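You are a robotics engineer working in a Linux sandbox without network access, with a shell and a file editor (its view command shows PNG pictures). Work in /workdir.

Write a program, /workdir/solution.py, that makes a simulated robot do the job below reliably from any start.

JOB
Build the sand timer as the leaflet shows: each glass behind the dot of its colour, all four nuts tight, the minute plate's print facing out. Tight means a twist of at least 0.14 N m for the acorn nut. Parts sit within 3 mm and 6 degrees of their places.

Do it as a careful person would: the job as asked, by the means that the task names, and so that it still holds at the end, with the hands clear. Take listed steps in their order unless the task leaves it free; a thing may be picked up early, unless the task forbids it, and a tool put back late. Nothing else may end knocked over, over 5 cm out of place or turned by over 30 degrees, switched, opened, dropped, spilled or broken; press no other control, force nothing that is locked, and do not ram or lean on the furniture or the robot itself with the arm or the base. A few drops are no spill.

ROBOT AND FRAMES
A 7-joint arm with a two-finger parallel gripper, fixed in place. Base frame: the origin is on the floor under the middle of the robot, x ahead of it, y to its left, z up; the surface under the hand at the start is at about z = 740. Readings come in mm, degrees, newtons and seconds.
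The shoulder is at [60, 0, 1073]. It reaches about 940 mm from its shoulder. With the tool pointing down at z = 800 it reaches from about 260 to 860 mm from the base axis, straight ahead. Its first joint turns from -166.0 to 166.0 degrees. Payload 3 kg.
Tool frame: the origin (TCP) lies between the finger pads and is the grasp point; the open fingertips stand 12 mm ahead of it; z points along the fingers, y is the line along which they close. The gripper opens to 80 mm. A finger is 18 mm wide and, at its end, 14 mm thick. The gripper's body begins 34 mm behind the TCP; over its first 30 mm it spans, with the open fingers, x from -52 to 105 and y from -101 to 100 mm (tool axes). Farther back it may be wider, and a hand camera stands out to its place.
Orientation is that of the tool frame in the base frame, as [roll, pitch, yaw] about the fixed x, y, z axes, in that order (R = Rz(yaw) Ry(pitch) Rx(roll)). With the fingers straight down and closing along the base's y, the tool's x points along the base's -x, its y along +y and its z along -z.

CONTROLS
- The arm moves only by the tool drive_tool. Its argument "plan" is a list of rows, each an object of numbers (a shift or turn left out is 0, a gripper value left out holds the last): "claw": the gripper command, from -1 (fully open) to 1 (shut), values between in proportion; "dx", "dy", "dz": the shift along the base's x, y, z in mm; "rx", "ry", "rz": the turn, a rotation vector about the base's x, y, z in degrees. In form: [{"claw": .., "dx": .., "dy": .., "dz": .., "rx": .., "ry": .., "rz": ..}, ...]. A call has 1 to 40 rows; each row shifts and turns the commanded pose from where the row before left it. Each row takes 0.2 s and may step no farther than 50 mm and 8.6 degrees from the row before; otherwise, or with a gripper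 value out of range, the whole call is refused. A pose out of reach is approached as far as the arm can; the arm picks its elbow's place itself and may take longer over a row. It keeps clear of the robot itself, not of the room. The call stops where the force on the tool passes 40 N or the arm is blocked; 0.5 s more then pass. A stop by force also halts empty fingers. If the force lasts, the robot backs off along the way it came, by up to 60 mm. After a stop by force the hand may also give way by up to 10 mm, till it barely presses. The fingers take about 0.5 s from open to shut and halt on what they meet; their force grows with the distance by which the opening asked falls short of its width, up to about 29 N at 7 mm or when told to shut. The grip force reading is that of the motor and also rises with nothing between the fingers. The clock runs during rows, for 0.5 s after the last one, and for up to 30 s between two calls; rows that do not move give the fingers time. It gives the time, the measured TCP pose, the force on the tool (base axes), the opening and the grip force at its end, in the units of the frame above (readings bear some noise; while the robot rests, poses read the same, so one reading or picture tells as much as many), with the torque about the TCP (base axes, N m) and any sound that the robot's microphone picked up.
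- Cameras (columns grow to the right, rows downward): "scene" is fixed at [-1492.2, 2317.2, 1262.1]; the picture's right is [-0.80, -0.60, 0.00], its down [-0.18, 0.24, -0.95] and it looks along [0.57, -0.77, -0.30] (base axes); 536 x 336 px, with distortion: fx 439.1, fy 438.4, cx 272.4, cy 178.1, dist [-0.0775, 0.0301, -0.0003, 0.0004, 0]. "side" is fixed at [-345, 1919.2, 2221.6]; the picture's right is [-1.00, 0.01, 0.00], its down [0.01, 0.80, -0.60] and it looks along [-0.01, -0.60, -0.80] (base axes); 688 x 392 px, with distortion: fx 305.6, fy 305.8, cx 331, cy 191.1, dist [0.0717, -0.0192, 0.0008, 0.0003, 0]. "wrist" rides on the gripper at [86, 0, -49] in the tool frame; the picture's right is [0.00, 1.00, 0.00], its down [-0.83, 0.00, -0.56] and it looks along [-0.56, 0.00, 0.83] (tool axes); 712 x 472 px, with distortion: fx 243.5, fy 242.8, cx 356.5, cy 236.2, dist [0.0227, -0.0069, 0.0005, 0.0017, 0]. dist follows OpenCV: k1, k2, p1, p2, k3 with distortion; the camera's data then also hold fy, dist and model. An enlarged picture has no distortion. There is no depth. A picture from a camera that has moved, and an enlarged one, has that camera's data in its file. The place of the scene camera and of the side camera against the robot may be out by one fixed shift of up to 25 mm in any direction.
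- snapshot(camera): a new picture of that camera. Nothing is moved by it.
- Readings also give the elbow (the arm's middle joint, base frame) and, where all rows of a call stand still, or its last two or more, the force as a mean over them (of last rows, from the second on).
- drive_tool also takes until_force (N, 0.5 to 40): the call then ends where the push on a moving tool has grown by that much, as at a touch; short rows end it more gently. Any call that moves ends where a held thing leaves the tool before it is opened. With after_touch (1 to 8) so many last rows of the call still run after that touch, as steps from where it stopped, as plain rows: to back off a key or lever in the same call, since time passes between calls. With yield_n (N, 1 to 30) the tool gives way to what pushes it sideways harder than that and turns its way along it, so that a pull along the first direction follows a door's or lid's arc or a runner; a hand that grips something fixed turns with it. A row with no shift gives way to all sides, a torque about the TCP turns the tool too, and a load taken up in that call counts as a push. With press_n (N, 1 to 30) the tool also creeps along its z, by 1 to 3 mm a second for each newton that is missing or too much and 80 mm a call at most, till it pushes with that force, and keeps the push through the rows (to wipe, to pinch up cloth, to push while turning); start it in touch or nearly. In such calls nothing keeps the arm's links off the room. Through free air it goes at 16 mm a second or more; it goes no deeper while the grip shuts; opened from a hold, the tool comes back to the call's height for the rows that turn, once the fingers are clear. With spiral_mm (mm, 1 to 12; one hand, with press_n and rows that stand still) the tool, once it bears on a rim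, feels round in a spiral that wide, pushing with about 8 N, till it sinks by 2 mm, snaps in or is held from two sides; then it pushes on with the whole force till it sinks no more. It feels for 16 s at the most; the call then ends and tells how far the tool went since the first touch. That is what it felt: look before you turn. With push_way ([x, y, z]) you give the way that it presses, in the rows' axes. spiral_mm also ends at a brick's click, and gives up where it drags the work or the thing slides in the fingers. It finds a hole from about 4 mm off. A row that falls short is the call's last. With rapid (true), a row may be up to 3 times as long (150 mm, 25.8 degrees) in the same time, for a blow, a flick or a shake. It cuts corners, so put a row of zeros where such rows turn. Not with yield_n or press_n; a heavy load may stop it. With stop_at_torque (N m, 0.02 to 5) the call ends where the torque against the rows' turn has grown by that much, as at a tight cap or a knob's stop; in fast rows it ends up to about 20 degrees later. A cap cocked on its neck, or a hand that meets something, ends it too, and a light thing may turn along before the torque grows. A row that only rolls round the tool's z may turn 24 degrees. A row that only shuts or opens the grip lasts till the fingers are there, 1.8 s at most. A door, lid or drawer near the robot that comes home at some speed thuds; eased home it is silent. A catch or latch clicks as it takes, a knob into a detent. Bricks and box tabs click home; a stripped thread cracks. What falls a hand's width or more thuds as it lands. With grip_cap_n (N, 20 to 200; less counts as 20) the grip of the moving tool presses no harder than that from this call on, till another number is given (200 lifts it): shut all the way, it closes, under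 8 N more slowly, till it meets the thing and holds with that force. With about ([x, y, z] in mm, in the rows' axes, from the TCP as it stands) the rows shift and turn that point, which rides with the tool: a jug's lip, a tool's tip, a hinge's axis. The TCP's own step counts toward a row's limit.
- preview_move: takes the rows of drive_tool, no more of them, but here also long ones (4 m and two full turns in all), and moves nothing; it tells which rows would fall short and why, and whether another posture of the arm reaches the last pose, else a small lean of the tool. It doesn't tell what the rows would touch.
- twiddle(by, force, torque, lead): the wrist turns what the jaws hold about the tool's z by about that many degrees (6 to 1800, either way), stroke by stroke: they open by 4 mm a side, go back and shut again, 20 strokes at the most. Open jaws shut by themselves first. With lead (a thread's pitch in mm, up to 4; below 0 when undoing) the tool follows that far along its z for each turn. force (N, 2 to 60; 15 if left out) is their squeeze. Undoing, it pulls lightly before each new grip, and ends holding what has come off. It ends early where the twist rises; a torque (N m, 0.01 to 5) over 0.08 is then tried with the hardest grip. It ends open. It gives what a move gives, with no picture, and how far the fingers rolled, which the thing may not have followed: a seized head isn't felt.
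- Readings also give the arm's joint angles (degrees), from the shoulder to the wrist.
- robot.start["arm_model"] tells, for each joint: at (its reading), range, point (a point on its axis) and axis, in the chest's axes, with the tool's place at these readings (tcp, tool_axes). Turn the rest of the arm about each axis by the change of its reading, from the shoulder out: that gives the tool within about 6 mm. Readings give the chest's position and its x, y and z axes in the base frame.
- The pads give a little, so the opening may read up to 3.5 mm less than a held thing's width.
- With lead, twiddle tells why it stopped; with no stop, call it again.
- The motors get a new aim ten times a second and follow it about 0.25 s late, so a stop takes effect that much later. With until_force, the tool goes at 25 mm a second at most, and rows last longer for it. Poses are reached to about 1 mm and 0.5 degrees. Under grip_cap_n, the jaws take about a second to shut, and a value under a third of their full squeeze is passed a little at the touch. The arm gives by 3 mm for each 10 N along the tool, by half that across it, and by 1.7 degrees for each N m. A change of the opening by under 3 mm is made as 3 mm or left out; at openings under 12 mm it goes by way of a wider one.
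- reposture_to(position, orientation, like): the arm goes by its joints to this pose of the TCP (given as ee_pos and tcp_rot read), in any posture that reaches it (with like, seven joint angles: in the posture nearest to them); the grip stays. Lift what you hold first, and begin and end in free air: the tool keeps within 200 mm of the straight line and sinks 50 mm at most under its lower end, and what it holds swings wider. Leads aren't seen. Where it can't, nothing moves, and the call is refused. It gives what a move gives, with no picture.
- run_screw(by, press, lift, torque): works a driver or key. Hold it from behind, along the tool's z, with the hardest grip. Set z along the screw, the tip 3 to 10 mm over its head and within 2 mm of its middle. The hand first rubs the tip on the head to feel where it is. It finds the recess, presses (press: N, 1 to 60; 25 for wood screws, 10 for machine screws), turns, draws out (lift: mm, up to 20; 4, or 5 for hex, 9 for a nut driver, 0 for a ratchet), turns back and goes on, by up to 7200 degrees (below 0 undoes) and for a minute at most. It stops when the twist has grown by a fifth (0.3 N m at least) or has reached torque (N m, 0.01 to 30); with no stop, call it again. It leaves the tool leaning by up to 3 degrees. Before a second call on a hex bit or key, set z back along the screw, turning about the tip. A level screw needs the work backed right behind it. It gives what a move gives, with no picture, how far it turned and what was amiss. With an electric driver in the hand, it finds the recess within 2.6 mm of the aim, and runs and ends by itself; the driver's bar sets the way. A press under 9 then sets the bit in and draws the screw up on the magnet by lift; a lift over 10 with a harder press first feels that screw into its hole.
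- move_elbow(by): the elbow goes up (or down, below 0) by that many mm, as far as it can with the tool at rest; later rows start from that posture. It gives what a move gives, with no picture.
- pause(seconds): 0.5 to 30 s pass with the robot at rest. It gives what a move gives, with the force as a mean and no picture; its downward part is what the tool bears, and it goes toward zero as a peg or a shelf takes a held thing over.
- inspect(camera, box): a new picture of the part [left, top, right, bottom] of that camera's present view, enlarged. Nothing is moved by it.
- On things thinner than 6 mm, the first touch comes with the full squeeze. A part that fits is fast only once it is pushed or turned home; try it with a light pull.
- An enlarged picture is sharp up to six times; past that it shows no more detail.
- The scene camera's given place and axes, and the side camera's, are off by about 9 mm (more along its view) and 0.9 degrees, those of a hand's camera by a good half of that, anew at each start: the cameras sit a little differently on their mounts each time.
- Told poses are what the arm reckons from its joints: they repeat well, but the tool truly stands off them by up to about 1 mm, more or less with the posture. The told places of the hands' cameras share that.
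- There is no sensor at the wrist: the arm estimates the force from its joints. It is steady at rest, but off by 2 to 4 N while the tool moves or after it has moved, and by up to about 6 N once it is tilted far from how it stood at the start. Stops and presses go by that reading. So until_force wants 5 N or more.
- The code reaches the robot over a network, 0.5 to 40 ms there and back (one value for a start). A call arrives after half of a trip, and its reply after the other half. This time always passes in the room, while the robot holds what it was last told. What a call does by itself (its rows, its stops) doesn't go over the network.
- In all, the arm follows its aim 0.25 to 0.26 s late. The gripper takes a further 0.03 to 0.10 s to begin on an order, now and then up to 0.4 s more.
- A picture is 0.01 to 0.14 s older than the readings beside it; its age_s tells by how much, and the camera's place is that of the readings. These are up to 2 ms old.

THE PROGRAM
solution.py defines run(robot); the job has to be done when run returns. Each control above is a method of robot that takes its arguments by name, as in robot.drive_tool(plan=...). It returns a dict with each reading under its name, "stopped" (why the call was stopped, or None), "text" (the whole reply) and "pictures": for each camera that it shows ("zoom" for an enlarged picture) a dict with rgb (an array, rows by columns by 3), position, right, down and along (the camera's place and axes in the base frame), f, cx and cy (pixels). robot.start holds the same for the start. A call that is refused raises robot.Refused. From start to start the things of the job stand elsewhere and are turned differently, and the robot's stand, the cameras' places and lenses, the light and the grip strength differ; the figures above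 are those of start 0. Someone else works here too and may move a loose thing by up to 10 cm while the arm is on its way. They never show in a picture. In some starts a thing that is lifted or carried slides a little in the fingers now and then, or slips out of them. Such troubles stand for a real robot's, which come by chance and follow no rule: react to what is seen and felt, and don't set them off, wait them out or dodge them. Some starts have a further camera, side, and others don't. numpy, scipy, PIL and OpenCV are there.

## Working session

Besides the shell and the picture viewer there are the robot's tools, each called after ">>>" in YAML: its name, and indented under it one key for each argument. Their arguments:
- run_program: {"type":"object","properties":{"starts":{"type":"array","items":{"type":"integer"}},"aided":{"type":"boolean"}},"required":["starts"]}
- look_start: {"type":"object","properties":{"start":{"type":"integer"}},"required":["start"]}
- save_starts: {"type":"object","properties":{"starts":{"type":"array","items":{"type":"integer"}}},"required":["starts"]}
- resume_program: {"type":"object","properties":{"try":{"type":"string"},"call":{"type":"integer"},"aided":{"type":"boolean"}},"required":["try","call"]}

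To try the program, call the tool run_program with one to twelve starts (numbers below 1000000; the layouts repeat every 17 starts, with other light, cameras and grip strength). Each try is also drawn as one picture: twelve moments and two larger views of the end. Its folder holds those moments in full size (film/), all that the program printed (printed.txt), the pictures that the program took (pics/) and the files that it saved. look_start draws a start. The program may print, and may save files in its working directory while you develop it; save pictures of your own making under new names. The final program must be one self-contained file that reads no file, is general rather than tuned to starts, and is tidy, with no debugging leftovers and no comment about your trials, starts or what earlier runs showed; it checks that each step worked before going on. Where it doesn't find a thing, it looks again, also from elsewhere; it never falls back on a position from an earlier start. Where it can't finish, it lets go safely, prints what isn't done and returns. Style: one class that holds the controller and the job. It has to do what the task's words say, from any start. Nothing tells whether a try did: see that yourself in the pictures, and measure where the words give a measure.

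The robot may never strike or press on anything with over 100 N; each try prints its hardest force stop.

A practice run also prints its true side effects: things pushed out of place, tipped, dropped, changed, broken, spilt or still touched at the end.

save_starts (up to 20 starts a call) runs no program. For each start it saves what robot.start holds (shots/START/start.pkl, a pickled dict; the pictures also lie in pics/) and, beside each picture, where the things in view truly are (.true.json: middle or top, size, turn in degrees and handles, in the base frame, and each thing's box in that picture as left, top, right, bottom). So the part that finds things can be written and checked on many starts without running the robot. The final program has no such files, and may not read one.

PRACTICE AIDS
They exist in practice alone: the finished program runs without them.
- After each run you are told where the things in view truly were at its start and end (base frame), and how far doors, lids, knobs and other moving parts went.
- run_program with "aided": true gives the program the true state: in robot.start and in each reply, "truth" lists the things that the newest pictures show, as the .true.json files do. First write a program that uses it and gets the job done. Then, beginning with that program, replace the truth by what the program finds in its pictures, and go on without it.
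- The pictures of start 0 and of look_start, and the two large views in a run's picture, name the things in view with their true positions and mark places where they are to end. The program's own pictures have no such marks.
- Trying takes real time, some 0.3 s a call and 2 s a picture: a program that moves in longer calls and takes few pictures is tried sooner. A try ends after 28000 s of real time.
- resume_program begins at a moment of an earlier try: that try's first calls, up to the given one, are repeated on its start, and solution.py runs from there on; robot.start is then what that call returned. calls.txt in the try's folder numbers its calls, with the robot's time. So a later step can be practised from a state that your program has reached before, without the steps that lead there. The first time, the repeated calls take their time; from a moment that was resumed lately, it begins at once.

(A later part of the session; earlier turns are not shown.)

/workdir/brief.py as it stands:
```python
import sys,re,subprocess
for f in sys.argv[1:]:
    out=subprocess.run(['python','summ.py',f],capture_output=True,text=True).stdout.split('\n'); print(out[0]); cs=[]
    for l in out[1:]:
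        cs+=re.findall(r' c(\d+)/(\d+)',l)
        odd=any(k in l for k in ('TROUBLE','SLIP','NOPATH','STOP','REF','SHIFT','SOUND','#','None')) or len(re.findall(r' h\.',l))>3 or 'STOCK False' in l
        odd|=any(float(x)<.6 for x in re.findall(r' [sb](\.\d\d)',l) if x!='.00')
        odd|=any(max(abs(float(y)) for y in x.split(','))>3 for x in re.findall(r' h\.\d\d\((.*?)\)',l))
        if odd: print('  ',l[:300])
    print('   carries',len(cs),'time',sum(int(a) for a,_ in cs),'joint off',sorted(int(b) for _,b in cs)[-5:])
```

>>> run_program:
  starts: [159,160,162,163,164,165,166,167]
  aided: true

```text
start 159: the program ran to its end; ended at 546 s after 456 calls; force stops 0; side effects: none; picture: runs/023_start159/film.png
truly, at the start (base frame, mm): timer base middle [656.0, 7.0, 808.0], turned 104.0 degrees; cork seat middle [758.0, 175.0, 750.0], turned 138.0 degrees; blue sand glass middle [654.0, 347.0, 793.0], turned 94.0 degrees; steel cap middle [659.0, 195.0, 753.0], turned 18.0 degrees; cork seat middle [522.0, 325.0, 750.0], turned 24.0 degrees; yellow sand glass middle [659.0, 277.0, 793.0], turned 94.0 degrees; steel cap middle [422.0, 252.0, 753.0], turned 0.0 degrees; cork seat middle [536.0, 176.0, 750.0], turned 161.0 degrees; red sand glass middle [746.0, 412.0, 787.0], turned -155.0 degrees; steel cap middle [495.0, 101.0, 753.0], turned 103.0 degrees; spindle middle [754.0, -180.0, 796.0], turned 97.0 degrees; spindle middle [761.0, -239.0, 796.0], turned 97.0 degrees; spindle middle [768.0, -299.0, 796.0], turned 97.0 degrees; spindle middle [775.0, -358.0, 796.0], turned 97.0 degrees; timer top middle [687.0, -278.0, 764.0], turned -83.0 degrees; minute plate middle [780.0, 50.0, 761.0], turned -90.0 degrees
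truly, at the end (base frame, mm): timer base middle [656.0, 7.0, 808.0], turned 104.0 degrees; cork seat middle [633.0, 49.0, 764.0], turned 42.0 degrees; blue sand glass middle [656.0, -40.0, 807.0], turned 109.0 degrees; steel cap middle [655.0, -40.0, 856.0], turned -38.0 degrees; cork seat middle [656.0, -40.0, 764.0], turned 68.0 degrees; yellow sand glass middle [645.0, 5.0, 807.0], turned 88.0 degrees; steel cap middle [645.0, 4.0, 856.0], turned -25.0 degrees; cork seat middle [644.0, 4.0, 764.0], turned -165.0 degrees; red sand glass middle [632.0, 49.0, 807.0], turned -131.0 degrees; steel cap middle [633.0, 49.0, 856.0], turned 148.0 degrees; spindle middle [652.0, 89.0, 810.0], turned 125.0 degrees; spindle middle [691.0, -67.0, 810.0], turned 73.0 degrees; spindle middle [637.0, -80.0, 810.0], turned 110.0 degrees; spindle middle [597.0, 75.0, 810.0], turned 147.0 degrees; timer top middle [644.0, 4.0, 864.0], turned -76.0 degrees; minute plate middle [780.0, 50.0, 761.0], turned -90.0 degrees
Trouble: the spindle has slipped out of the fingers
done 14/19 sim 546 real 897 cpu 83

start 160: the program ran to its end; ended at 605 s after 478 calls; force stops 0; side effects: none; picture: runs/023_start160/film.png
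truly, at the start (base frame, mm): timer base middle [620.0, 135.0, 808.0], turned 94.0 degrees; cork seat middle [546.0, 363.0, 750.0], turned -5.0 degrees; blue sand glass middle [838.0, 410.0, 793.0], turned 111.0 degrees; steel cap middle [671.0, 534.0, 753.0], turned 166.0 degrees; cork seat middle [491.0, 128.0, 750.0], turned 143.0 degrees; yellow sand glass middle [764.0, 262.0, 787.0], turned -94.0 degrees; steel cap middle [709.0, 438.0, 753.0], turned -161.0 degrees; cork seat middle [562.0, 437.0, 750.0], turned 103.0 degrees; red sand glass middle [813.0, 476.0, 793.0], turned 111.0 degrees; steel cap middle [621.0, 287.0, 753.0], turned -91.0 degrees; spindle middle [807.0, -106.0, 796.0], turned 89.0 degrees; spindle middle [806.0, -166.0, 796.0], turned 89.0 degrees; spindle middle [804.0, -226.0, 796.0], turned 89.0 degrees; spindle middle [803.0, -286.0, 796.0], turned 89.0 degrees; timer top middle [713.0, -189.0, 764.0], turned 84.0 degrees; minute plate middle [805.0, 148.0, 761.0], turned -91.0 degrees
truly, at the end (base frame, mm): timer base middle [620.0, 135.0, 808.0], turned 94.0 degrees; blue sand glass middle [611.0, 89.0, 807.0], turned 0.0 degrees; steel cap middle [604.0, 180.0, 856.0], turned -160.0 degrees; yellow sand glass middle [608.0, 135.0, 807.0], turned -110.0 degrees; steel cap middle [608.0, 134.0, 856.0], turned 173.0 degrees; red sand glass middle [604.0, 181.0, 807.0], turned 175.0 degrees; steel cap middle [611.0, 89.0, 856.0], turned -97.0 degrees; spindle middle [585.0, 53.0, 810.0], turned 102.0 degrees; spindle middle [630.0, 217.0, 810.0], turned 123.0 degrees; spindle middle [574.0, 212.0, 810.0], turned 164.0 degrees; timer top middle [607.0, 134.0, 864.0], turned 94.0 degrees; minute plate middle [805.0, 148.0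, 761.0], turned -91.0 degrees; acorn nut middle [735.0, 54.0, 750.0], turned 165.0 degrees; slotted block middle [805.0, 148.0, 747.0], turned -91.0 degrees; timer leaflet middle [982.0, 43.0, 873.0], turned -89.0 degrees; holder block middle [838.0, 410.0, 750.0], turned -69.0 degrees
done 14/19 sim 605 real 986 cpu 70

start 162: the program ran to its end; ended at 553 s after 463 calls; force stops 0; side effects: none; picture: runs/023_start162/film.png
truly, at the start (base frame, mm): timer base middle [656.0, -17.0, 808.0], turned -95.0 degrees; cork seat middle [603.0, 155.0, 750.0], turned -39.0 degrees; blue sand glass middle [731.0, 256.0, 793.0], turned 125.0 degrees; steel cap middle [440.0, 118.0, 753.0], turned 158.0 degrees; cork seat middle [518.0, 230.0, 750.0], turned -119.0 degrees; yellow sand glass middle [771.0, 198.0, 793.0], turned 125.0 degrees; steel cap middle [504.0, 129.0, 753.0], turned 45.0 degrees; cork seat middle [523.0, -18.0, 750.0], turned -31.0 degrees; red sand glass middle [691.0, 314.0, 793.0], turned 125.0 degrees; steel cap middle [479.0, 282.0, 753.0], turned -9.0 degrees; spindle middle [751.0, -224.0, 796.0], turned 95.0 degrees; spindle middle [756.0, -283.0, 796.0], turned 95.0 degrees; spindle middle [761.0, -343.0, 796.0], turned 95.0 degrees; spindle middle [766.0, -403.0, 796.0], turned 95.0 degrees; timer top middle [681.0, -320.0, 764.0], turned -85.0 degrees; minute plate middle [764.0, -69.0, 761.0], turned -96.0 degrees
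truly, at the end (base frame, mm): timer base middle [656.0, -17.0, 808.0], turned -95.0 degrees; blue sand glass middle [672.0, 28.0, 807.0], turned 131.0 degrees; steel cap middle [665.0, -64.0, 856.0], turned 164.0 degrees; yellow sand glass middle [668.0, -17.0, 807.0], turned 110.0 degrees; steel cap middle [672.0, 28.0, 856.0], turned 50.0 degrees; red sand glass middle [665.0, -64.0, 807.0], turned 131.0 degrees; steel cap middle [668.0, -18.0, 856.0], turned -43.0 degrees; spindle middle [702.0, 60.0, 810.0], turned 124.0 degrees; spindle middle [634.0, -96.0, 810.0], turned 109.0 degrees; spindle middle [647.0, 65.0, 810.0], turned 157.0 degrees; spindle middle [689.0, -100.0, 810.0], turned 59.0 degrees; timer top middle [668.0, -18.0, 864.0], turned 85.0 degrees; minute plate middle [764.0, -69.0, 761.0], turned -96.0 degrees; slotted block middle [764.0, -69.0, 747.0], turned -96.0 degrees; timer leaflet middle [934.0, -18.0, 873.0], turned -90.0 degrees; holder block middle [731.0, 256.0, 750.0], turned -55.0 degrees
Trouble: the spindle has slipped out of the fingers
done 14/19 sim 553 real 906 cpu 82

start 163: the program ran to its end; ended at 499 s after 407 calls; force stops 0; side effects: none; picture: runs/023_start163/film.png
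truly, at the start (base frame, mm): timer base middle [648.0, -29.0, 808.0], turned -86.0 degrees; cork seat middle [742.0, 196.0, 750.0], turned -117.0 degrees; blue sand glass middle [670.0, 300.0, 793.0], turned 91.0 degrees; steel cap middle [679.0, 135.0, 753.0], turned -62.0 degrees; cork seat middle [452.0, 240.0, 750.0], turned -81.0 degrees; yellow sand glass middle [671.0, 230.0, 793.0], turned 91.0 degrees; steel cap middle [579.0, 274.0, 753.0], turned 143.0 degrees; cork seat middle [545.0, 403.0, 750.0], turned -3.0 degrees; red sand glass middle [810.0, 334.0, 787.0], turned -115.0 degrees; steel cap middle [511.0, -50.0, 753.0], turned 22.0 degrees; spindle middle [774.0, -232.0, 796.0], turned 81.0 degrees; spindle middle [764.0, -291.0, 796.0], turned 81.0 degrees; spindle middle [755.0, -350.0, 796.0], turned 81.0 degrees; spindle middle [745.0, -409.0, 796.0], turned 81.0 degrees; timer top middle [465.0, -372.0, 746.0], turned -77.0 degrees; minute plate middle [757.0, 43.0, 761.0], turned -85.0 degrees
truly, at the end (base frame, mm): timer base middle [648.0, -29.0, 808.0], turned -86.0 degrees; cork seat middle [657.0, 18.0, 764.0], turned 147.0 degrees; blue sand glass middle [657.0, 18.0, 807.0], turned 105.0 degrees; steel cap middle [663.0, -74.0, 856.0], turned -68.0 degrees; cork seat middle [660.0, -28.0, 764.0], turned -68.0 degrees; yellow sand glass middle [660.0, -28.0, 807.0], turned 75.0 degrees; steel cap middle [657.0, 18.0, 856.0], turned 147.0 degrees; cork seat middle [663.0, -74.0, 764.0], turned 1.0 degrees; red sand glass middle [663.0, -74.0, 807.0], turned 139.0 degrees; steel cap middle [660.0, -28.0, 856.0], turned 26.0 degrees; spindle middle [682.0, 54.0, 810.0], turned 104.0 degrees; spindle middle [637.0, -110.0,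 810.0], turned 96.0 degrees; spindle middle [626.0, 50.0, 810.0], turned 155.0 degrees; spindle middle [693.0, -106.0, 810.0], turned 55.0 degrees; timer top middle [660.0, -29.0, 864.0], turned 94.0 degrees; minute plate middle [757.0, 43.0, 761.0], turned -85.0 degrees
done 14/19 sim 499 real 815 cpu 72

start 164: the program ran to its end; ended at 614 s after 487 calls; force stops 0; side effects: none; picture: runs/023_start164/film.png
truly, at the start (base frame, mm): timer base middle [429.0, 37.0, 808.0], turned -11.0 degrees; cork seat middle [589.0, 368.0, 750.0], turned 78.0 degrees; blue sand glass middle [700.0, 301.0, 793.0], turned 86.0 degrees; steel cap middle [458.0, 146.0, 753.0], turned 5.0 degrees; cork seat middle [715.0, 74.0, 750.0], turned 75.0 degrees; yellow sand glass middle [694.0, 231.0, 793.0], turned 86.0 degrees; steel cap middle [396.0, 148.0, 753.0], turned 68.0 degrees; cork seat middle [595.0, 120.0, 750.0], turned 92.0 degrees; red sand glass middle [705.0, 371.0, 793.0], turned 86.0 degrees; spindle middle [780.0, -150.0, 796.0], turned 86.0 degrees; spindle middle [776.0, -210.0, 796.0], turned 86.0 degrees; spindle middle [772.0, -270.0, 796.0], turned 86.0 degrees; spindle middle [768.0, -330.0, 796.0], turned 86.0 degrees; timer top middle [697.0, -235.0, 764.0], turned -94.0 degrees; minute plate middle [785.0, 101.0, 761.0], turned -89.0 degrees; acorn nut middle [597.0, -3.0, 750.0], turned 49.0 degrees
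truly, at the end (base frame, mm): timer base middle [429.0, 37.0, 808.0], turned -11.0 degrees; cork seat middle [477.0, 40.0, 764.0], turned 126.0 degrees; blue sand glass middle [387.0, 58.0, 807.0], turned 15.0 degrees; steel cap middle [431.0, 49.0, 856.0], turned 125.0 degrees; yellow sand glass middle [431.0, 49.0, 807.0], turned 46.0 degrees; steel cap middle [477.0, 41.0, 856.0], turned -164.0 degrees; red sand glass middle [477.0, 40.0, 807.0], turned 15.0 degrees; steel cap middle [387.0, 58.0, 856.0], turned -82.0 degrees; spindle middle [505.0, 6.0, 810.0], turned 146.0 degrees; spindle middle [516.0, 62.0, 810.0], turned 105.0 degrees; spindle middle [358.0, 92.0, 810.0], turned -171.0 degrees; spindle middle [348.0, 37.0, 810.0], turned 16.0 degrees; timer top middle [432.0, 49.0, 864.0], turned 169.0 degrees; minute plate middle [785.0, 101.0, 761.0], turned -89.0 degrees; acorn nut middle [511.0, -138.0, 750.0], turned -103.0 degrees; acorn nut middle [417.0, -250.0, 750.0], turned 36.0 degrees
Trouble: the seat is not where it was
done 14/19 sim 613 real 965 cpu 91

start 165: the program ran to its end; ended at 607 s after 505 calls; force stops 0; side effects: none; picture: runs/023_start165/film.png
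truly, at the start (base frame, mm): timer base middle [610.0, -90.0, 808.0], turned -88.0 degrees; cork seat middle [672.0, 270.0, 750.0], turned -139.0 degrees; blue sand glass middle [592.0, 187.0, 793.0], turned 88.0 degrees; steel cap middle [435.0, 265.0, 753.0], turned -17.0 degrees; yellow sand glass middle [589.0, 117.0, 793.0], turned 88.0 degrees; steel cap middle [712.0, 25.0, 753.0], turned 92.0 degrees; cork seat middle [727.0, 164.0, 750.0], turned 140.0 degrees; red sand glass middle [778.0, 395.0, 787.0], turned 78.0 degrees; steel cap middle [497.0, -152.0, 753.0], turned 58.0 degrees; spindle middle [765.0, -300.0, 796.0], turned 84.0 degrees; spindle middle [759.0, -360.0, 796.0], turned 84.0 degrees; spindle middle [752.0, -419.0, 796.0], turned 84.0 degrees; spindle middle [746.0, -479.0, 796.0], turned 84.0 degrees; timer top middle [678.0, -381.0, 764.0], turned -96.0 degrees; minute plate middle [746.0, -85.0, 761.0], turned -83.0 degrees; acorn nut middle [522.0, -242.0, 754.0], turned 113.0 degrees
truly, at the end (base frame, mm): timer base middle [610.0, -90.0, 808.0], turned -88.0 degrees; blue sand glass middle [621.0, -43.0, 807.0], turned 109.0 degrees; steel cap middle [623.0, -91.0, 856.0], turned -65.0 degrees; yellow sand glass middle [623.0, -91.0, 807.0], turned 79.0 degrees; steel cap middle [624.0, -135.0, 856.0], turned 84.0 degrees; red sand glass middle [624.0, -135.0, 807.0], turned -41.0 degrees; steel cap middle [622.0, -44.0, 856.0], turned 88.0 degrees; spindle middle [648.0, -9.0, 810.0], turned 115.0 degrees; spindle middle [592.0, -10.0, 810.0], turned 62.0 degrees; timer top middle [623.0, -89.0, 864.0], turned -88.0 degrees; minute plate middle [746.0, -85.0, 761.0], turned -83.0 degrees; slotted block middle [746.0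, -85.0, 747.0], turned -83.0 degrees; timer leaflet middle [926.0, -41.0, 873.0], turned -90.0 degrees; holder block middle [592.0, 187.0, 750.0], turned -92.0 degrees; peg board middle [704.0, -384.0, 760.0], turned -96.0 degrees
Trouble: the cap has slipped out of the fingers
Trouble: the spindle has slipped out of the fingers
done 14/19 sim 607 real 990 cpu 104

start 166: the program ran to its end; ended at 596 s after 459 calls; force stops 0; side effects: none; picture: runs/023_start166/film.png
truly, at the start (base frame, mm): timer base middle [644.0, -9.0, 808.0], turned 57.0 degrees; blue sand glass middle [738.0, 319.0, 793.0], turned 91.0 degrees; steel cap middle [597.0, 218.0, 753.0], turned 164.0 degrees; cork seat middle [867.0, 354.0, 750.0], turned 8.0 degrees; yellow sand glass middle [738.0, 249.0, 793.0], turned 91.0 degrees; steel cap middle [668.0, 376.0, 753.0], turned 104.0 degrees; cork seat middle [532.0, 156.0, 750.0], turned 90.0 degrees; red sand glass middle [737.0, 389.0, 793.0], turned 91.0 degrees; steel cap middle [778.0, 155.0, 753.0], turned 18.0 degrees; spindle middle [825.0, -224.0, 796.0], turned 78.0 degrees; spindle middle [812.0, -282.0, 796.0], turned 78.0 degrees; spindle middle [799.0, -341.0, 796.0], turned 78.0 degrees; spindle middle [786.0, -399.0, 796.0], turned 78.0 degrees; timer top middle [730.0, -295.0, 764.0], turned -102.0 degrees; minute plate middle [840.0, 58.0, 761.0], turned -88.0 degrees; acorn nut middle [549.0, -207.0, 754.0], turned 110.0 degrees
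truly, at the end (base frame, mm): timer base middle [644.0, -9.0, 808.0], turned 57.0 degrees; blue sand glass middle [609.0, -41.0, 807.0], turned 68.0 degrees; steel cap middle [634.0, -2.0, 856.0], turned 141.0 degrees; yellow sand glass middle [634.0, -3.0, 807.0], turned 59.0 degrees; steel cap middle [609.0, -41.0, 856.0], turned 120.0 degrees; red sand glass middle [659.0, 36.0, 807.0], turned 63.0 degrees; steel cap middle [659.0, 36.0, 856.0], turned 55.0 degrees; spindle middle [566.0, -54.0, 810.0], turned 102.0 degrees; spindle middle [654.0, 81.0, 810.0], turned 116.0 degrees; spindle middle [700.0, 50.0, 810.0], turned 131.0 degrees; spindle middle [614.0, -85.0, 810.0], turned -86.0 degrees; timer top middle [634.0, -3.0, 864.0], turned -123.0 degrees; minute plate middle [840.0, 58.0, 761.0], turned -88.0 degrees; slotted block middle [840.0, 58.0, 747.0], turned -88.0 degrees; timer leaflet middle [975.0, 3.0, 873.0], turned -90.0 degrees; peg board middle [755.0, -300.0, 760.0], turned -102.0 degrees
done 14/19 sim 596 real 954 cpu 101

start 167: the program ran to its end; ended at 501 s after 415 calls; force stops 0; side effects: none; picture: runs/023_start167/film.png
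truly, at the start (base frame, mm): timer base middle [627.0, 82.0, 808.0], turned 74.0 degrees; cork seat middle [583.0, 319.0, 750.0], turned 136.0 degrees; blue sand glass middle [696.0, 379.0, 793.0], turned 114.0 degrees; steel cap middle [463.0, 521.0, 753.0], turned -59.0 degrees; cork seat middle [492.0, 377.0, 750.0], turned 174.0 degrees; yellow sand glass middle [724.0, 315.0, 793.0], turned 114.0 degrees; steel cap middle [819.0, 364.0, 753.0], turned -135.0 degrees; cork seat middle [759.0, 162.0, 750.0], turned 49.0 degrees; red sand glass middle [667.0, 443.0, 793.0], turned 114.0 degrees; steel cap middle [432.0, 123.0, 753.0], turned 142.0 degrees; spindle middle [732.0, -190.0, 796.0], turned 92.0 degrees; spindle middle [734.0, -249.0, 796.0], turned 92.0 degrees; spindle middle [736.0, -309.0, 796.0], turned 92.0 degrees; spindle middle [737.0, -369.0, 796.0], turned 92.0 degrees; timer top middle [483.0, -228.0, 746.0], turned 89.0 degrees; minute plate middle [766.0, 60.0, 761.0], turned -73.0 degrees
truly, at the end (base frame, mm): timer base middle [627.0, 82.0, 808.0], turned 74.0 degrees; cork seat middle [603.0, 41.0, 764.0], turned 130.0 degrees; blue sand glass middle [604.0, 41.0, 807.0], turned 108.0 degrees; steel cap middle [617.0, 85.0, 856.0], turned -105.0 degrees; cork seat middle [616.0, 86.0, 764.0], turned 157.0 degrees; yellow sand glass middle [616.0, 85.0, 807.0], turned 98.0 degrees; steel cap middle [604.0, 41.0, 856.0], turned 109.0 degrees; cork seat middle [628.0, 130.0, 764.0], turned -88.0 degrees; red sand glass middle [628.0, 130.0, 807.0], turned 98.0 degrees; steel cap middle [629.0, 130.0, 856.0], turned 136.0 degrees; spindle middle [664.0, 155.0, 810.0], turned 127.0 degrees; spindle middle [621.0, 0.0, 810.0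], turned 146.0 degrees; spindle middle [567.0, 16.0, 810.0], turned 116.0 degrees; spindle middle [610.0, 170.0, 810.0], turned 146.0 degrees; timer top middle [616.0, 85.0, 864.0], turned 74.0 degrees; minute plate middle [766.0, 60.0, 761.0], turned -73.0 degrees
done 14/19 sim 500 real 818 cpu 68
```

```bash
cd /workdir; python brief.py runs/023_*
```

```text
== runs/023_start159
   356 spindle t-10  0. m-3 s.93 s.86 g16.9 |IN SLIP[744.4, -282.6, 900.6]
   367 TROUBLE the spindle has slipped out of the fingers g0.0 b.98
   carries 14 time 67 joint off [6, 9, 13, 14, 14]
== runs/023_start160
   384 top t-0.3 -0.4 m-8 b.99 s.96 s.97 g49.5 |IN c5/11 h.98(-0.0,-0.4,-0.4,-0.0) h.97(0.2,0.0,0.0,0.0) F-13.3 F-13.3 h.96(0.0,0.1,0.1,0.1) F-13.6 F-13.6 h.97(0.4,-0.1,0.1,0.0) F-23. F-13.2 F-13.1 h.97(-0.6,0.4,-0.0,-0.0) F-13.3 F-13.3 h.96(0.3,-0.3,-0.0,-0.0) F-22.5 F-19.5 F-14.6 F-13.3 h.97(-0.0,-0.
   carries 14 time 88 joint off [15, 15, 19, 40, 49]
== runs/023_start162
   190 glass t0 0. m-3 s.94 s.87 g18.7 |IN c6/3 b.98 h.84(-0.9,0.3,3.8,-0.0) b.86 h.86(-0.5,0.4,0.2,0.0) F-4.9 b.88 check 0.83 [ 0.3 -1.   0.4]
   338 spindle t0 0. m-4 s.92 s.88 g16.4 SLIP[758.8, -343.5, 882.3]
   347 TROUBLE the spindle has slipped out of the fingers g0.0 b.98
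   carries 14 time 75 joint off [11, 11, 14, 18, 38]
== runs/023_start163
   carries 14 time 74 joint off [12, 18, 21, 23, 39]
== runs/023_start164
   88 TROUBLE the seat is not where it was g0.0 b.95
   carries 15 time 86 joint off [12, 14, 18, 20, 21]
== runs/023_start165
   206 cap t0 0. m-1 s.94 s.97 g25.8 |IN SLIP[526.1, 91.6, 822.4]
   217 TROUBLE the cap has slipped out of the fingers g0.0 b.96
   327 spindle t0 0. m-2 s.89 s.86 g16.6 |IN SLIP[739.6, -236.0, 899.5]
   338 TROUBLE the spindle has slipped out of the fingers g0.0 b.95
   carries 14 time 70 joint off [8, 12, 15, 21, 26]
== runs/023_start166
   186 glass t0 0. m-0 s.93 s.88 g19.0 |IN c4/8 b.99 h.89(-0.6,0.6,-0.6,0.0) b.95 h.83(0.0,0.3,3.2,0.0) F-5.2 b.95 check 0.85 [ 0.1 -0.6  0.4]
   carries 17 time 97 joint off [15, 18, 22, 30, 32]
== runs/023_start167
   carries 14 time 71 joint off [14, 15, 18, 18, 20]
```

```bash
cd /workdir; for d in runs/023_start1{59,62,65}; do echo == $d; grep -B4 -A24 'left the tool' $d/log.txt | cut -c1-140 | awk '/grip 0 -> [1-9]/{print} /left the tool/{print; k=""} /TROUBLE/{k=$5} k!="" && $3==k {print}'; done; grep -h 'carried' runs/023*/log.txt | awk -F'[][]' '{n=split($2,a," "); m=0; for(i=1;i<=n;i++){v=a[i]<0?-a[i]:a[i]; if(v>m)m=v}; if(m>25) print}' | cut -c1-150; sed -n '/INSTALL top/,$p' runs/023_start160/log.txt | grep 'held\|feel True\|check\|base' | cut -c1-190; grep -B3 'INSTALL top' runs/023_start160/log.txt | cut -c1-150;  grep -A2 'TAKE top' runs/023_start160/log.txt | cut -c1-150
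```

```text
== runs/023_start159
 364  437.4   grip 0 -> 16.9 37.0
 367  441.7    drive_tool pos [744.4, -282.6, 900.6] F [-0.8, -0.2, 1.4] gap 0.0 stopped in row 4: the held thing left the tool; the command
 405  466.6       spindle wood [ 763. -328.  796.] 0.83 
 413  490.0   grip 0 -> 16.4 36.7
== runs/023_start162
 346  405.1   grip 0 -> 16.4 33.4
 347  406.1    drive_tool pos [758.8, -343.5, 882.3] F [-0.9, -0.6, 3.0] gap 0.0 stopped in row 4: the held thing left the tool; the command
 385  430.8       spindle wood [ 764.6 -403.5  795.9] 0.88 
 385  430.8       spindle wood [ 759.3 -342.9  795.9] 0.87 
 393  453.6   grip 0 -> 16.4 33.4
== runs/023_start165
 214  255.6   grip 0 -> 25.8 34.6
 217  260.2    drive_tool pos [526.1, 91.6, 822.4] F [-0.2, 0.2, -2.5] gap 0.0 stopped in row 9: the held thing left the tool; the commanded
 255  286.5       cap steel [712.5  25.  753.6] 0.76 
 255  286.5       cap steel [500.6 131.  753.6] 0.74 
 255  286.5       cap steel [ 497.5 -151.4  753.6] 0.72 
 263  313.5   grip 0 -> 25.4 34.2
 335  392.6   grip 0 -> 16.6 34.1
 338  396.5    drive_tool pos [739.6, -236.0, 899.5] F [0.6, -0.8, -0.7] gap 0.0 stopped in row 3: the held thing left the tool; the command
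 376  422.6       spindle wood [ 759.5 -359.4  796.1] 0.83 
 376  422.6       spindle wood [ 756.8 -277.3  796.1] 0.83 
 376  422.6       spindle wood [ 753.  -419.4  796.1] 0.80 
 376  422.6       spindle wood [ 746.4 -479.1  796.1] 0.79 
 384  448.7   grip 0 -> 16.6 34.5
 170  205.1   carried in 5.6 joints off [ 46.2   4.3 -48.8   1.2  10.3  -4.1  -6.9] err [0.8 1.2 0.1 0.2 0.1 0.1]
 195  247.4   carried in 17.0 joints off [ 38.9   2.  -40.3  -0.4   6.1   3.4  -3.8] err [ 1.9 -0.8 -0.1  0.  -0.1 -0.2]
 453  542.8   carried in 10.9 joints off [-35.5   4.8  37.9  -0.5 -20.1   2.2  13.3] err [-0.1 -1.1 -0.7 -0.1  0.1 -0. ]
 397  489.3   carried in 9.7 joints off [-37.1   4.8  39.1  -0.3 -19.9   2.2  13.4] err [ 1.4 -0.8  0.  -0.1 -0.   0.1]
 193  231.0   carried in 6.9 joints off [ 25.6   0.8 -26.3   0.3   4.6  -0.4  -3.3] err [ 0.9 -0.6 -0.6  0.2 -0.2 -0.1]
 139  196.1   carried in 10.0 joints off [ 32.3   2.3 -30.7  -0.2  16.1   1.1 -11.2] err [ 0.7 -1.   0.1 -0.1  0.   0.2]
 173  249.1   carried in 10.9 joints off [ 28.7   2.1 -29.8  -1.2  11.4   4.6  -7.4] err [ 0.6 -0.  -0.5 -0.2 -0.2 -0.2]
 400  511.3   held top match 0.81 -> 0.98 d [-0.  -0.4 -0.4  0.1 -0.  -0.2] free 0.98 [ 0. -0. -0.] TRUE-est [-0.5 -0.  -0.1] yaw 95.0 tilt 0
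 402  512.6   held top match 0.95 -> 0.97 d [ 0.2  0.   0.   0.   0.  -0. ] free 0.97 [ 0.  0. -0.] TRUE-est [ 0.2 -0.2  0.2] yaw 94.0 tilt 0
 405  518.1   feel True short by [ -1.   -0.7 -13.3] [-0.  -0.2  0. ] F [0.6, 0.3, 4.1]
 406  519.4   feel True short by [ -0.9  -0.7 -13.3] [-0.1 -0.3  0. ] F [0.3, 0.1, 3.4]
 409  521.4   held top match 0.96 -> 0.96 d [ 0.   0.1  0.1 -0.   0.1  0.1] free 0.96 [ 0.  0. -0.] TRUE-est [-0.4  0.1 -0.6] yaw 94.0 tilt 0
 412  526.7   feel True short by [  0.1   0.1 -13.6] [-0.   0.2  0.1] F [-0.7, -2.1, 4.2]
 413  527.9   feel True short by [  0.1   0.1 -13.6] [-0.   0.2  0.1] F [-1.3, -2.0, 4.4]
 416  530.0   held top match 0.85 -> 0.97 d [ 0.4 -0.1  0.1 -0.1  0.  -0.1] free 0.97 [ 0. -0. -0.] TRUE-est [-0.4  0.3 -0.3] yaw 94.0 tilt 0
 419  534.0   feel True short by [ -0.1   0.4 -23. ] [-0.   0.1 -0.4] F [0.9, -1.1, 5.0]
 420  536.6   feel True short by [ -0.5   1.2 -13.2] [-0.   0.1 -0.1] F [1.5, -1.4, 2.8]
 421  537.9   feel True short by [ -0.3   1.2 -13.1] [-0.   0.1 -0.1] F [0.5, -0.9, 3.5]
 424  540.1   held top match 0.77 -> 0.97 d [-0.6  0.4 -0.  -0.  -0.   0. ] free 0.97 [-0.  0.  0.] TRUE-est [ 0.3  0.4 -0.8] yaw 94.0 tilt 0
 427  545.4   feel True short by [  0.6  -1.5 -13.3] [-0.  -0.2  0.2] F [-0.9, 0.3, 3.0]
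 428  546.6   feel True short by [  0.6  -1.4 -13.3] [-0.  -0.2  0.2] F [-0.6, 0.0, 3.9]
 431  548.9   held top match 0.88 -> 0.96 d [ 0.3 -0.3 -0.   0.1 -0.  -0. ] free 0.96 [ 0. -0. -0.] TRUE-est [-0.  -0.2 -0. ] yaw 94.0 tilt 0
 434  553.0   feel True short by [ -0.9   0.5 -22.5] [ 0.4 -0.   0.2] F [0.2, -0.4, 1.3]
 435  554.8   feel True short by [ -0.7   0.9 -19.5] [0.3 0.3 0.1] F [2.4, -0.4, 2.6]
 436  556.8   feel True short by [ -1.    0.9 -14.6] [-0.5  0.1 -0.1] F [3.7, -0.6, 1.0]
 437  558.1   feel True short by [ -1.1   0.9 -13.3] [-0.4  0.2 -0.1] F [4.8, -0.8, 0.5]
 440  560.3   held top match 0.90 -> 0.97 d [-0.  -0.1 -0.2 -0.   0.4  0.1] free 0.97 [ 0. -0. -0.] TRUE-est [-0.2 -0.1 -0.1] yaw 94.0 tilt 1
 443  564.4   feel True short by [  1.   -1.3 -23.3] [ 0.1 -0.1  0.1] F [-1.0, -0.4, 3.6]
 444  565.7   feel True short by [  0.8  -1.3 -23.3] [ 0.2 -0.1 -0.1] F [-0.5, 0.1, 2.9]
 447  567.7   held top match 0.88 -> 0.96 d [-0.2  0.2 -0.1 -0.  -0.3  0. ] free 0.96 [-0.  0.  0.] TRUE-est [ 0.2  0.7 -0.3] yaw 94.0 tilt 0
 450  573.0   feel True short by [  0.1   0.7 -13.3] [-0.  -0.2  0.1] F [-1.1, 0.2, 3.9]
 451  574.3   feel True short by [  0.    0.7 -13.3] [-0.  -0.2 -0. ] F [-0.2, 0.6, 3.4]
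 454  576.5   held top match 0.96 -> 0.96 d [-0.1 -0.1 -0.2  0.  -0.   0. ] free 0.96 [-0. -0. -0.] TRUE-est [ 0.  -0.2 -0.2] yaw 94.0 tilt 0
 457  581.8   feel True short by [  0.4  -0.3 -13.6] [ 0.3 -0.1 -0. ] F [0.0, 0.0, 2.2]
 458  583.0   feel True short by [  0.4  -0.3 -13.5] [ 0.3 -0.1 -0. ] F [0.0, -0.3, 2.2]
 461  585.1   held top match 0.88 -> 0.96 d [-0.1 -0.2 -0.  -0.  -0.3 -0. ] free 0.96 [-0. -0.  0.] TRUE-est [-0.5  0.  -0.6] yaw 94.0 tilt 1
 464  589.1   feel True short by [ -0.2   0.8 -22.5] [ 0.   0.3 -0.1] F [-1.1, 0.0, 0.9]
 465  590.6   feel True short by [ -0.2   0.5 -18.8] [ 0.1  0.3 -0.1] F [-1.0, -0.6, 1.1]
 466  592.3   feel True short by [ -0.4   0.8 -14.2] [ 0.1  0.3 -0.1] F [-1.0, -1.0, 2.1]
 467  593.6   feel True short by [ -0.5   0.9 -13.4] [-0.   0.1 -0.1] F [-0.8, -3.0, 2.9]
 470  595.7   held top match 0.84 -> 0.96 d [0.3 0.3 0.1 0.  0.  0. ] free 0.96 [-0.  0.  0.] TRUE-est [0.2 0.1 0.2] yaw 94.0 tilt 0
 473  601.1   feel True short by [ -0.3  -1.2 -12.9] [ 0.1  0.2 -0. ] F [0.3, 0.5, 0.7]
 474  603.1   feel True short by [-0.3 -1.3 -6.3] [ 0.1 -0.3 -0. ] F [1.1, -0.2, 2.1]
 477  605.2   base score 0.87 d [-0.4 -0.6 -0.3  0. ] TRUE-est [ 1.   0.1 -0.2] yaw 94.0 tilt 0
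 478  605.2   check 0.86 [ 0.1 -0.1  0.1]
 395  503.6   feel False short by [-0.3 -0.1 -0.4] [-0.2 -0.2  0.2] F [-0.1, -0.5, 3.1]
 396  505.0   grip 0 -> 49.5 29.8
 397  506.1 -- cpu 1.3
 397  506.1 INSTALL top at [  0.   -0.  118.7] tilt [-0.1  0. ] merit -0
 384  488.4 TAKE top walnut [ 713.1 -189.3  763.4] upright tilt [-0.3 -0.4] merit -8
 387  492.3   base score 0.99 d [-0.4  0.1 -0.1  0. ] TRUE-est [ 0.5 -0.5 -0.5] yaw 94.0 tilt 0
 391  499.2   sight top match 0.96 d [ 0.2 -0.2  0.9 -0.3  0.3 -0.1] TRUE-est [-0.3 -0.5 -0.3] yaw 84.0 tilt 0
```

```bash
cd /workdir; ls; wc -l src/*; cat mk.sh; cat devwrap.py
```

```text
__pycache__
brief.py
ck.py
dev.py
devwrap.py
ed.py
exp10.py
exp11.py
exp12.py
exp13.py
exp14.py
exp15.py
exp8.py
exp9.py
exp_common.py
lib0.py
m2.py
m3.py
m4.py
m5.py
m6.py
m7.py
m8.py
meas.py
mk.sh
mont.py
pics
runs
shots
solution.py
src
src_v1
src_v2
src_v3
start0
summ.py
sv.py
sv2.py
t1.py
t10.py
t11.py
t12.py
t13.py
t14.py
t15.py
t16.py
t17.py
t18.py
t19.py
t2.py
t20.py
t21.py
t22.py
t23.py
t24.py
t25.py
t26.py
t27.py
t3.py
t4.py
t5.py
t6.py
t7.py
t8.py
t9.py
v
   13 src/a_head.py
   68 src/b_geom.py
  162 src/c_shapes.py
  169 src/d_vision.py
   30 src/e_hand.py
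  430 src/f_scene.py
   68 src/g_arm.py
  262 src/h_plan.py
  698 src/i_job.py
 1900 total
#!/bin/bash
# usage: mk.sh "dict(...)" [experiment file]   |  mk.sh final
cd /workdir
if [ "$1" = final ]; then cat src/*.py > solution.py; else { cat src/*.py; echo; echo "OPT = ${1:-dict()}"; cat devwrap.py; [ -n "$2" ] && cat $2; } > solution.py; fi
python -m py_compile solution.py && wc -l solution.py


# ================= development wrapper =================
import pickle, time, traceback, os, sys
np.set_printoptions(legacy='1.25', suppress=True, precision=1, linewidth=200)
LOG = open('log.txt', 'w')
class Proxy:
    def __init__(s, robot, n):
        s._r = robot; s.n = n; s.start = robot.start; s.Refused = robot.Refused; s.t = robot.start['time']; s.truth = robot.start.get('truth')
    def __getattr__(s, name):
        f = getattr(s._r, name)
        def g(**kw):
            try: r = f(**kw)
            except s.Refused as e:
                log('REFUSED', name, str(e)[:200]); raise
            s.n += 1; s.t = r.get('time', s.t); s.truth = r.get('truth', s.truth)
            if name != 'inspect' and (r.get('stopped') or name == 'twiddle' or 'sound' in r['text']):
                log('  ', name, 'pos', r['ee_pos'], 'F', r['ft_force'], 'gap', r['finger_gap'], (r['stopped'] or '')[:70], [x[:90] for x in r['text'].split('\n') if 'sound' in x or 'roll' in x])
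            return r
        return g
PX = None
def log(*a):
    print('%4d %6.1f' % (PX.n, PX.t), *a, file=LOG, flush=True)
def draw(view, items, name):
    s = 500 / view.rgb.shape[1]
    im = cv2.resize(view.rgb[..., ::-1].copy(), None, fx=s, fy=s, interpolation=cv2.INTER_AREA)
    for edges, pose, col in items:
        for p in outline(view, edges, pose)[1]:
            cv2.circle(im, tuple(np.round(((p + .5) * s - .5) * 16).astype(int)), 8, col, -1, cv2.LINE_AA, 4)
    cv2.imwrite('o%04d_%s.jpg' % (PX.n, name), im, [cv2.IMWRITE_JPEG_QUALITY, 88])
def tiltof(T): return np.degrees(np.arcsin(np.clip([T[2, 0], T[2, 1]], -1, 1)))
def near_truth(kind, P):
    key = {'base': 'base', 'top': 'top'}.get(kind, kind)
    c = [t for t in (PX.truth or []) if key in t['name'] and 'centre' in t]
    if not c: return ''
    t = min(c, key=lambda t: np.linalg.norm(np.array(t['centre']) - P))
    return 'TRUE-est %s yaw %s tilt %s' % (np.array(t['centre']) - P, t.get('yaw'), t.get('tilt'))
class Dev(TimerBuilder):
    def look(s, *a, **k):
        s._v = v = super().look(*a, **k)
        if OPT.get('save'): pickle.dump(dict(view=v, tool=s.tool, gap=s.gap, base=s.base, held=s.held, steps=s.steps), open('v%04d.pkl' % PX.n, 'wb'))
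        return v
    def fit_base(s, views, guess, reach):
        pose, score = super().fit_base(views, guess, reach)
        log('  base', 'score %.2f' % score, 'd', difference(guess, pose)[[0, 1, 2, 5]], near_truth('base', apply(pose, [0, -12, 68.5])))
        if views: draw(views[0], [(timer_edges([x for x in s.steps if x.placed]), pose, (0, 255, 255))], 'base')
        return pose, score
    def sight_rod(s, step):
        b0 = s.base; super().sight_rod(step); rod = s.base @ shift(*step.pose[:2, 3])
        log('  rod %.2f' % match([s._v], tip_edges, rod, .2), 'd', (s.base - b0)[:3, 3], near_truth('base', apply(s.base, [0, -12, 68.5])))
        draw(s._v, [(tip_edges, rod, (255, 0, 0))], 'rod')
    def sight(s, part, reach):
        p0 = part.pose
        try: return super().sight(part, reach)
        finally:
            log('  sight', part.kind, 'match %.2f' % match([s._v], EDGES[part.kind], part.pose, 0.5), 'd', difference(p0, part.pose), near_truth(part.kind, middle_of(part)))
            draw(s._v, [(EDGES[part.kind], part.pose, (0, 255, 255))], 'sight_' + part.kind)
    def sight_held(s):
        h0 = s.held.hold; super().sight_held(); e = EDGES[s.held.kind]
        free = refine([s._v], e, s.tool @ s.held.hold, np.c_[s.tool[:3, :3].T, np.zeros((3, 3))])
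        log('  held', s.held.kind, 'match %.2f -> %.2f' % (match([s._v], e, s.tool @ h0, 0.5), match([s._v], e, s.tool @ s.held.hold, 0.5)), 'd', difference(h0, s.held.hold),
            'free %.2f' % match([s._v], e, free, 0.5), difference(s.held.hold, inverse(s.tool) @ free)[:3], near_truth(s.held.kind, apply(s.tool @ s.held.hold, [0, 0, HEIGHTS[s.held.kind] / 2])))
        draw(s._v, [(e, s.tool @ s.held.hold, (0, 255, 255))], 'held_' + s.held.kind)
    def sight_fitted(s, step):
        r = super().sight_fitted(step); e = EDGES[step.kind]; place = s.base @ step.pose
        pose = place if r is None else shift(*r) @ place
        log('  check %.2f' % match([s._v], e, pose, 0.5), r); draw(s._v, [(e, pose, (0, 255, 255))], 'fitted_' + step.kind); return r
    def sight_plate(s):
        r = super().sight_plate(); log('  check plate %.2f' % r.score, r.end, r.out, 'sway %.1f' % r.sway, near_truth('plate', apply(s.base, [0, SLOT_Y, 30])))
        draw(s._v, [(plate_edges, s.base @ (plate_in_slot(r.end, r.out) if r.end else shift(0, SLOT_Y, 14)), (0, 255, 255))], 'slot'); return r
    def push_plate(s, step):
        log('PUSH'); super().push_plate(step)
    def move(s, *a, **k):
        super().move(*a, **k)
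        if k.get('step', 45) <= 4: log('  pre-err', difference(s.tool, s.aim), 'F', s.reading['ft_force'])
    def carry(s, way, goal):
        g = globals(); real = g['low_path']; t = time.process_time(); t0 = PX.t
        def spy(*a):
            p = real(*a); log('  path', None if p is None else np.round(lowest(a[1], np.array(p), [a[-1]])).astype(int).tolist(), 'cpu %.1f' % (time.process_time() - t)); return p
        g['low_path'] = spy
        try: super().carry(way, goal)
        finally: g['low_path'] = real
        log('  carried in %.1f' % (PX.t - t0), 'joints off', np.array(s.reading['joint angles']) - postures(s.arm, [goal])[0][0], 'err', difference(s.tool, goal))
    def grip(s, gap):
        super().grip(gap); log('  grip', gap, '->', s.gap, s.reading['grasp_force'])
    def feel(s, goal, *a, **k):
        r = super().feel(goal, *a, **k); log('  feel', r, 'short by', difference(s.tool, goal)[:3], difference(s.tool, goal)[3:], 'F', s.reading['ft_force']); return r
    def take(s, way):
        log('TAKE', way.part.kind, way.part.colour, middle_of(way.part), 'upright' if is_upright(way.part) else 'LYING', 'tilt', tiltof(way.pose), 'merit %.0f' % way.merit)
        super().take(way)
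    def install(s, way):
        log('INSTALL', s.held.kind, 'at', (inverse(s.base) @ way.pose @ s.held.hold)[:3, 3], 'tilt', tiltof(way.pose), 'merit %.0f' % way.merit); super().install(way)
    def set_down(s):
        log('SET DOWN', s.held.kind); super().set_down(); log('  at', middle_of(s.loose[-1]), is_upright(s.loose[-1]))
    def shift_timer(s, goal):
        log('SHIFT TIMER', (goal - s.base)[:2, 3]); super().shift_timer(goal)
    def screw(s, *a):
        if OPT.get('noscrew'): s.grip(32); return s.move(shift(z=30) @ s.aim)
        return super().screw(*a)
    def take_stock(s, views):
        r = super().take_stock(views)
        log('STOCK', r, 'base', s.base[:3, 3], '%.1f' % heading(s.base[:3, 0]), 'corr', difference(np.eye(4), s.correction), 'leaflet', s.leaflet is not None)
        for p in s.loose: log('     ', p.kind, p.colour, middle_of(p), '%.2f' % p.score, '' if is_upright(p) else 'LYING')
        return r
    def advance(s):
        pickle.dump({k: v for k, v in vars(s).items() if k not in ('robot', '_v', 'reading') and not callable(v)}, open('ck%04d.pkl' % PX.n, 'wb'))
        if OPT.get('until') and s.due()[0].kind == OPT['until']: raise SystemExit
        t = time.process_time()
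        try: super().advance()
        except (RuntimeError, s.robot.Refused) as e:
            log('TROUBLE', e); s._tr = getattr(s, '_tr', 0) + 1
            if s._tr >= OPT.get('troubles', 99): print('Trouble:', e); raise SystemExit
            raise
        finally: log('-- cpu %.1f' % (time.process_time() - t))
def run(robot):
    global PX
    ck = OPT.get('resume')
    PX = Proxy(robot, int(ck[-8:-4]) if ck else 0)
    if ck:
        b = Dev.__new__(Dev); vars(b).update(pickle.load(open(ck, 'rb'))); b.robot = PX; b._tr = 0
        b.reading = robot.start
        if 'ee_pos' in robot.start: b.read(robot.start)
    else: b = Dev(PX)
    t0 = time.time()
    try:
        if 'experiment' in globals(): experiment(b)
        else: b.run()
    except SystemExit: pass
    except Exception: print(traceback.format_exc()[-900:]); log(traceback.format_exc())
    print('done %d/%d sim %.0f real %.0f cpu %.0f' % (sum(x.done for x in b.steps), len(b.steps), PX.t, time.time() - t0, time.process_time()))
```

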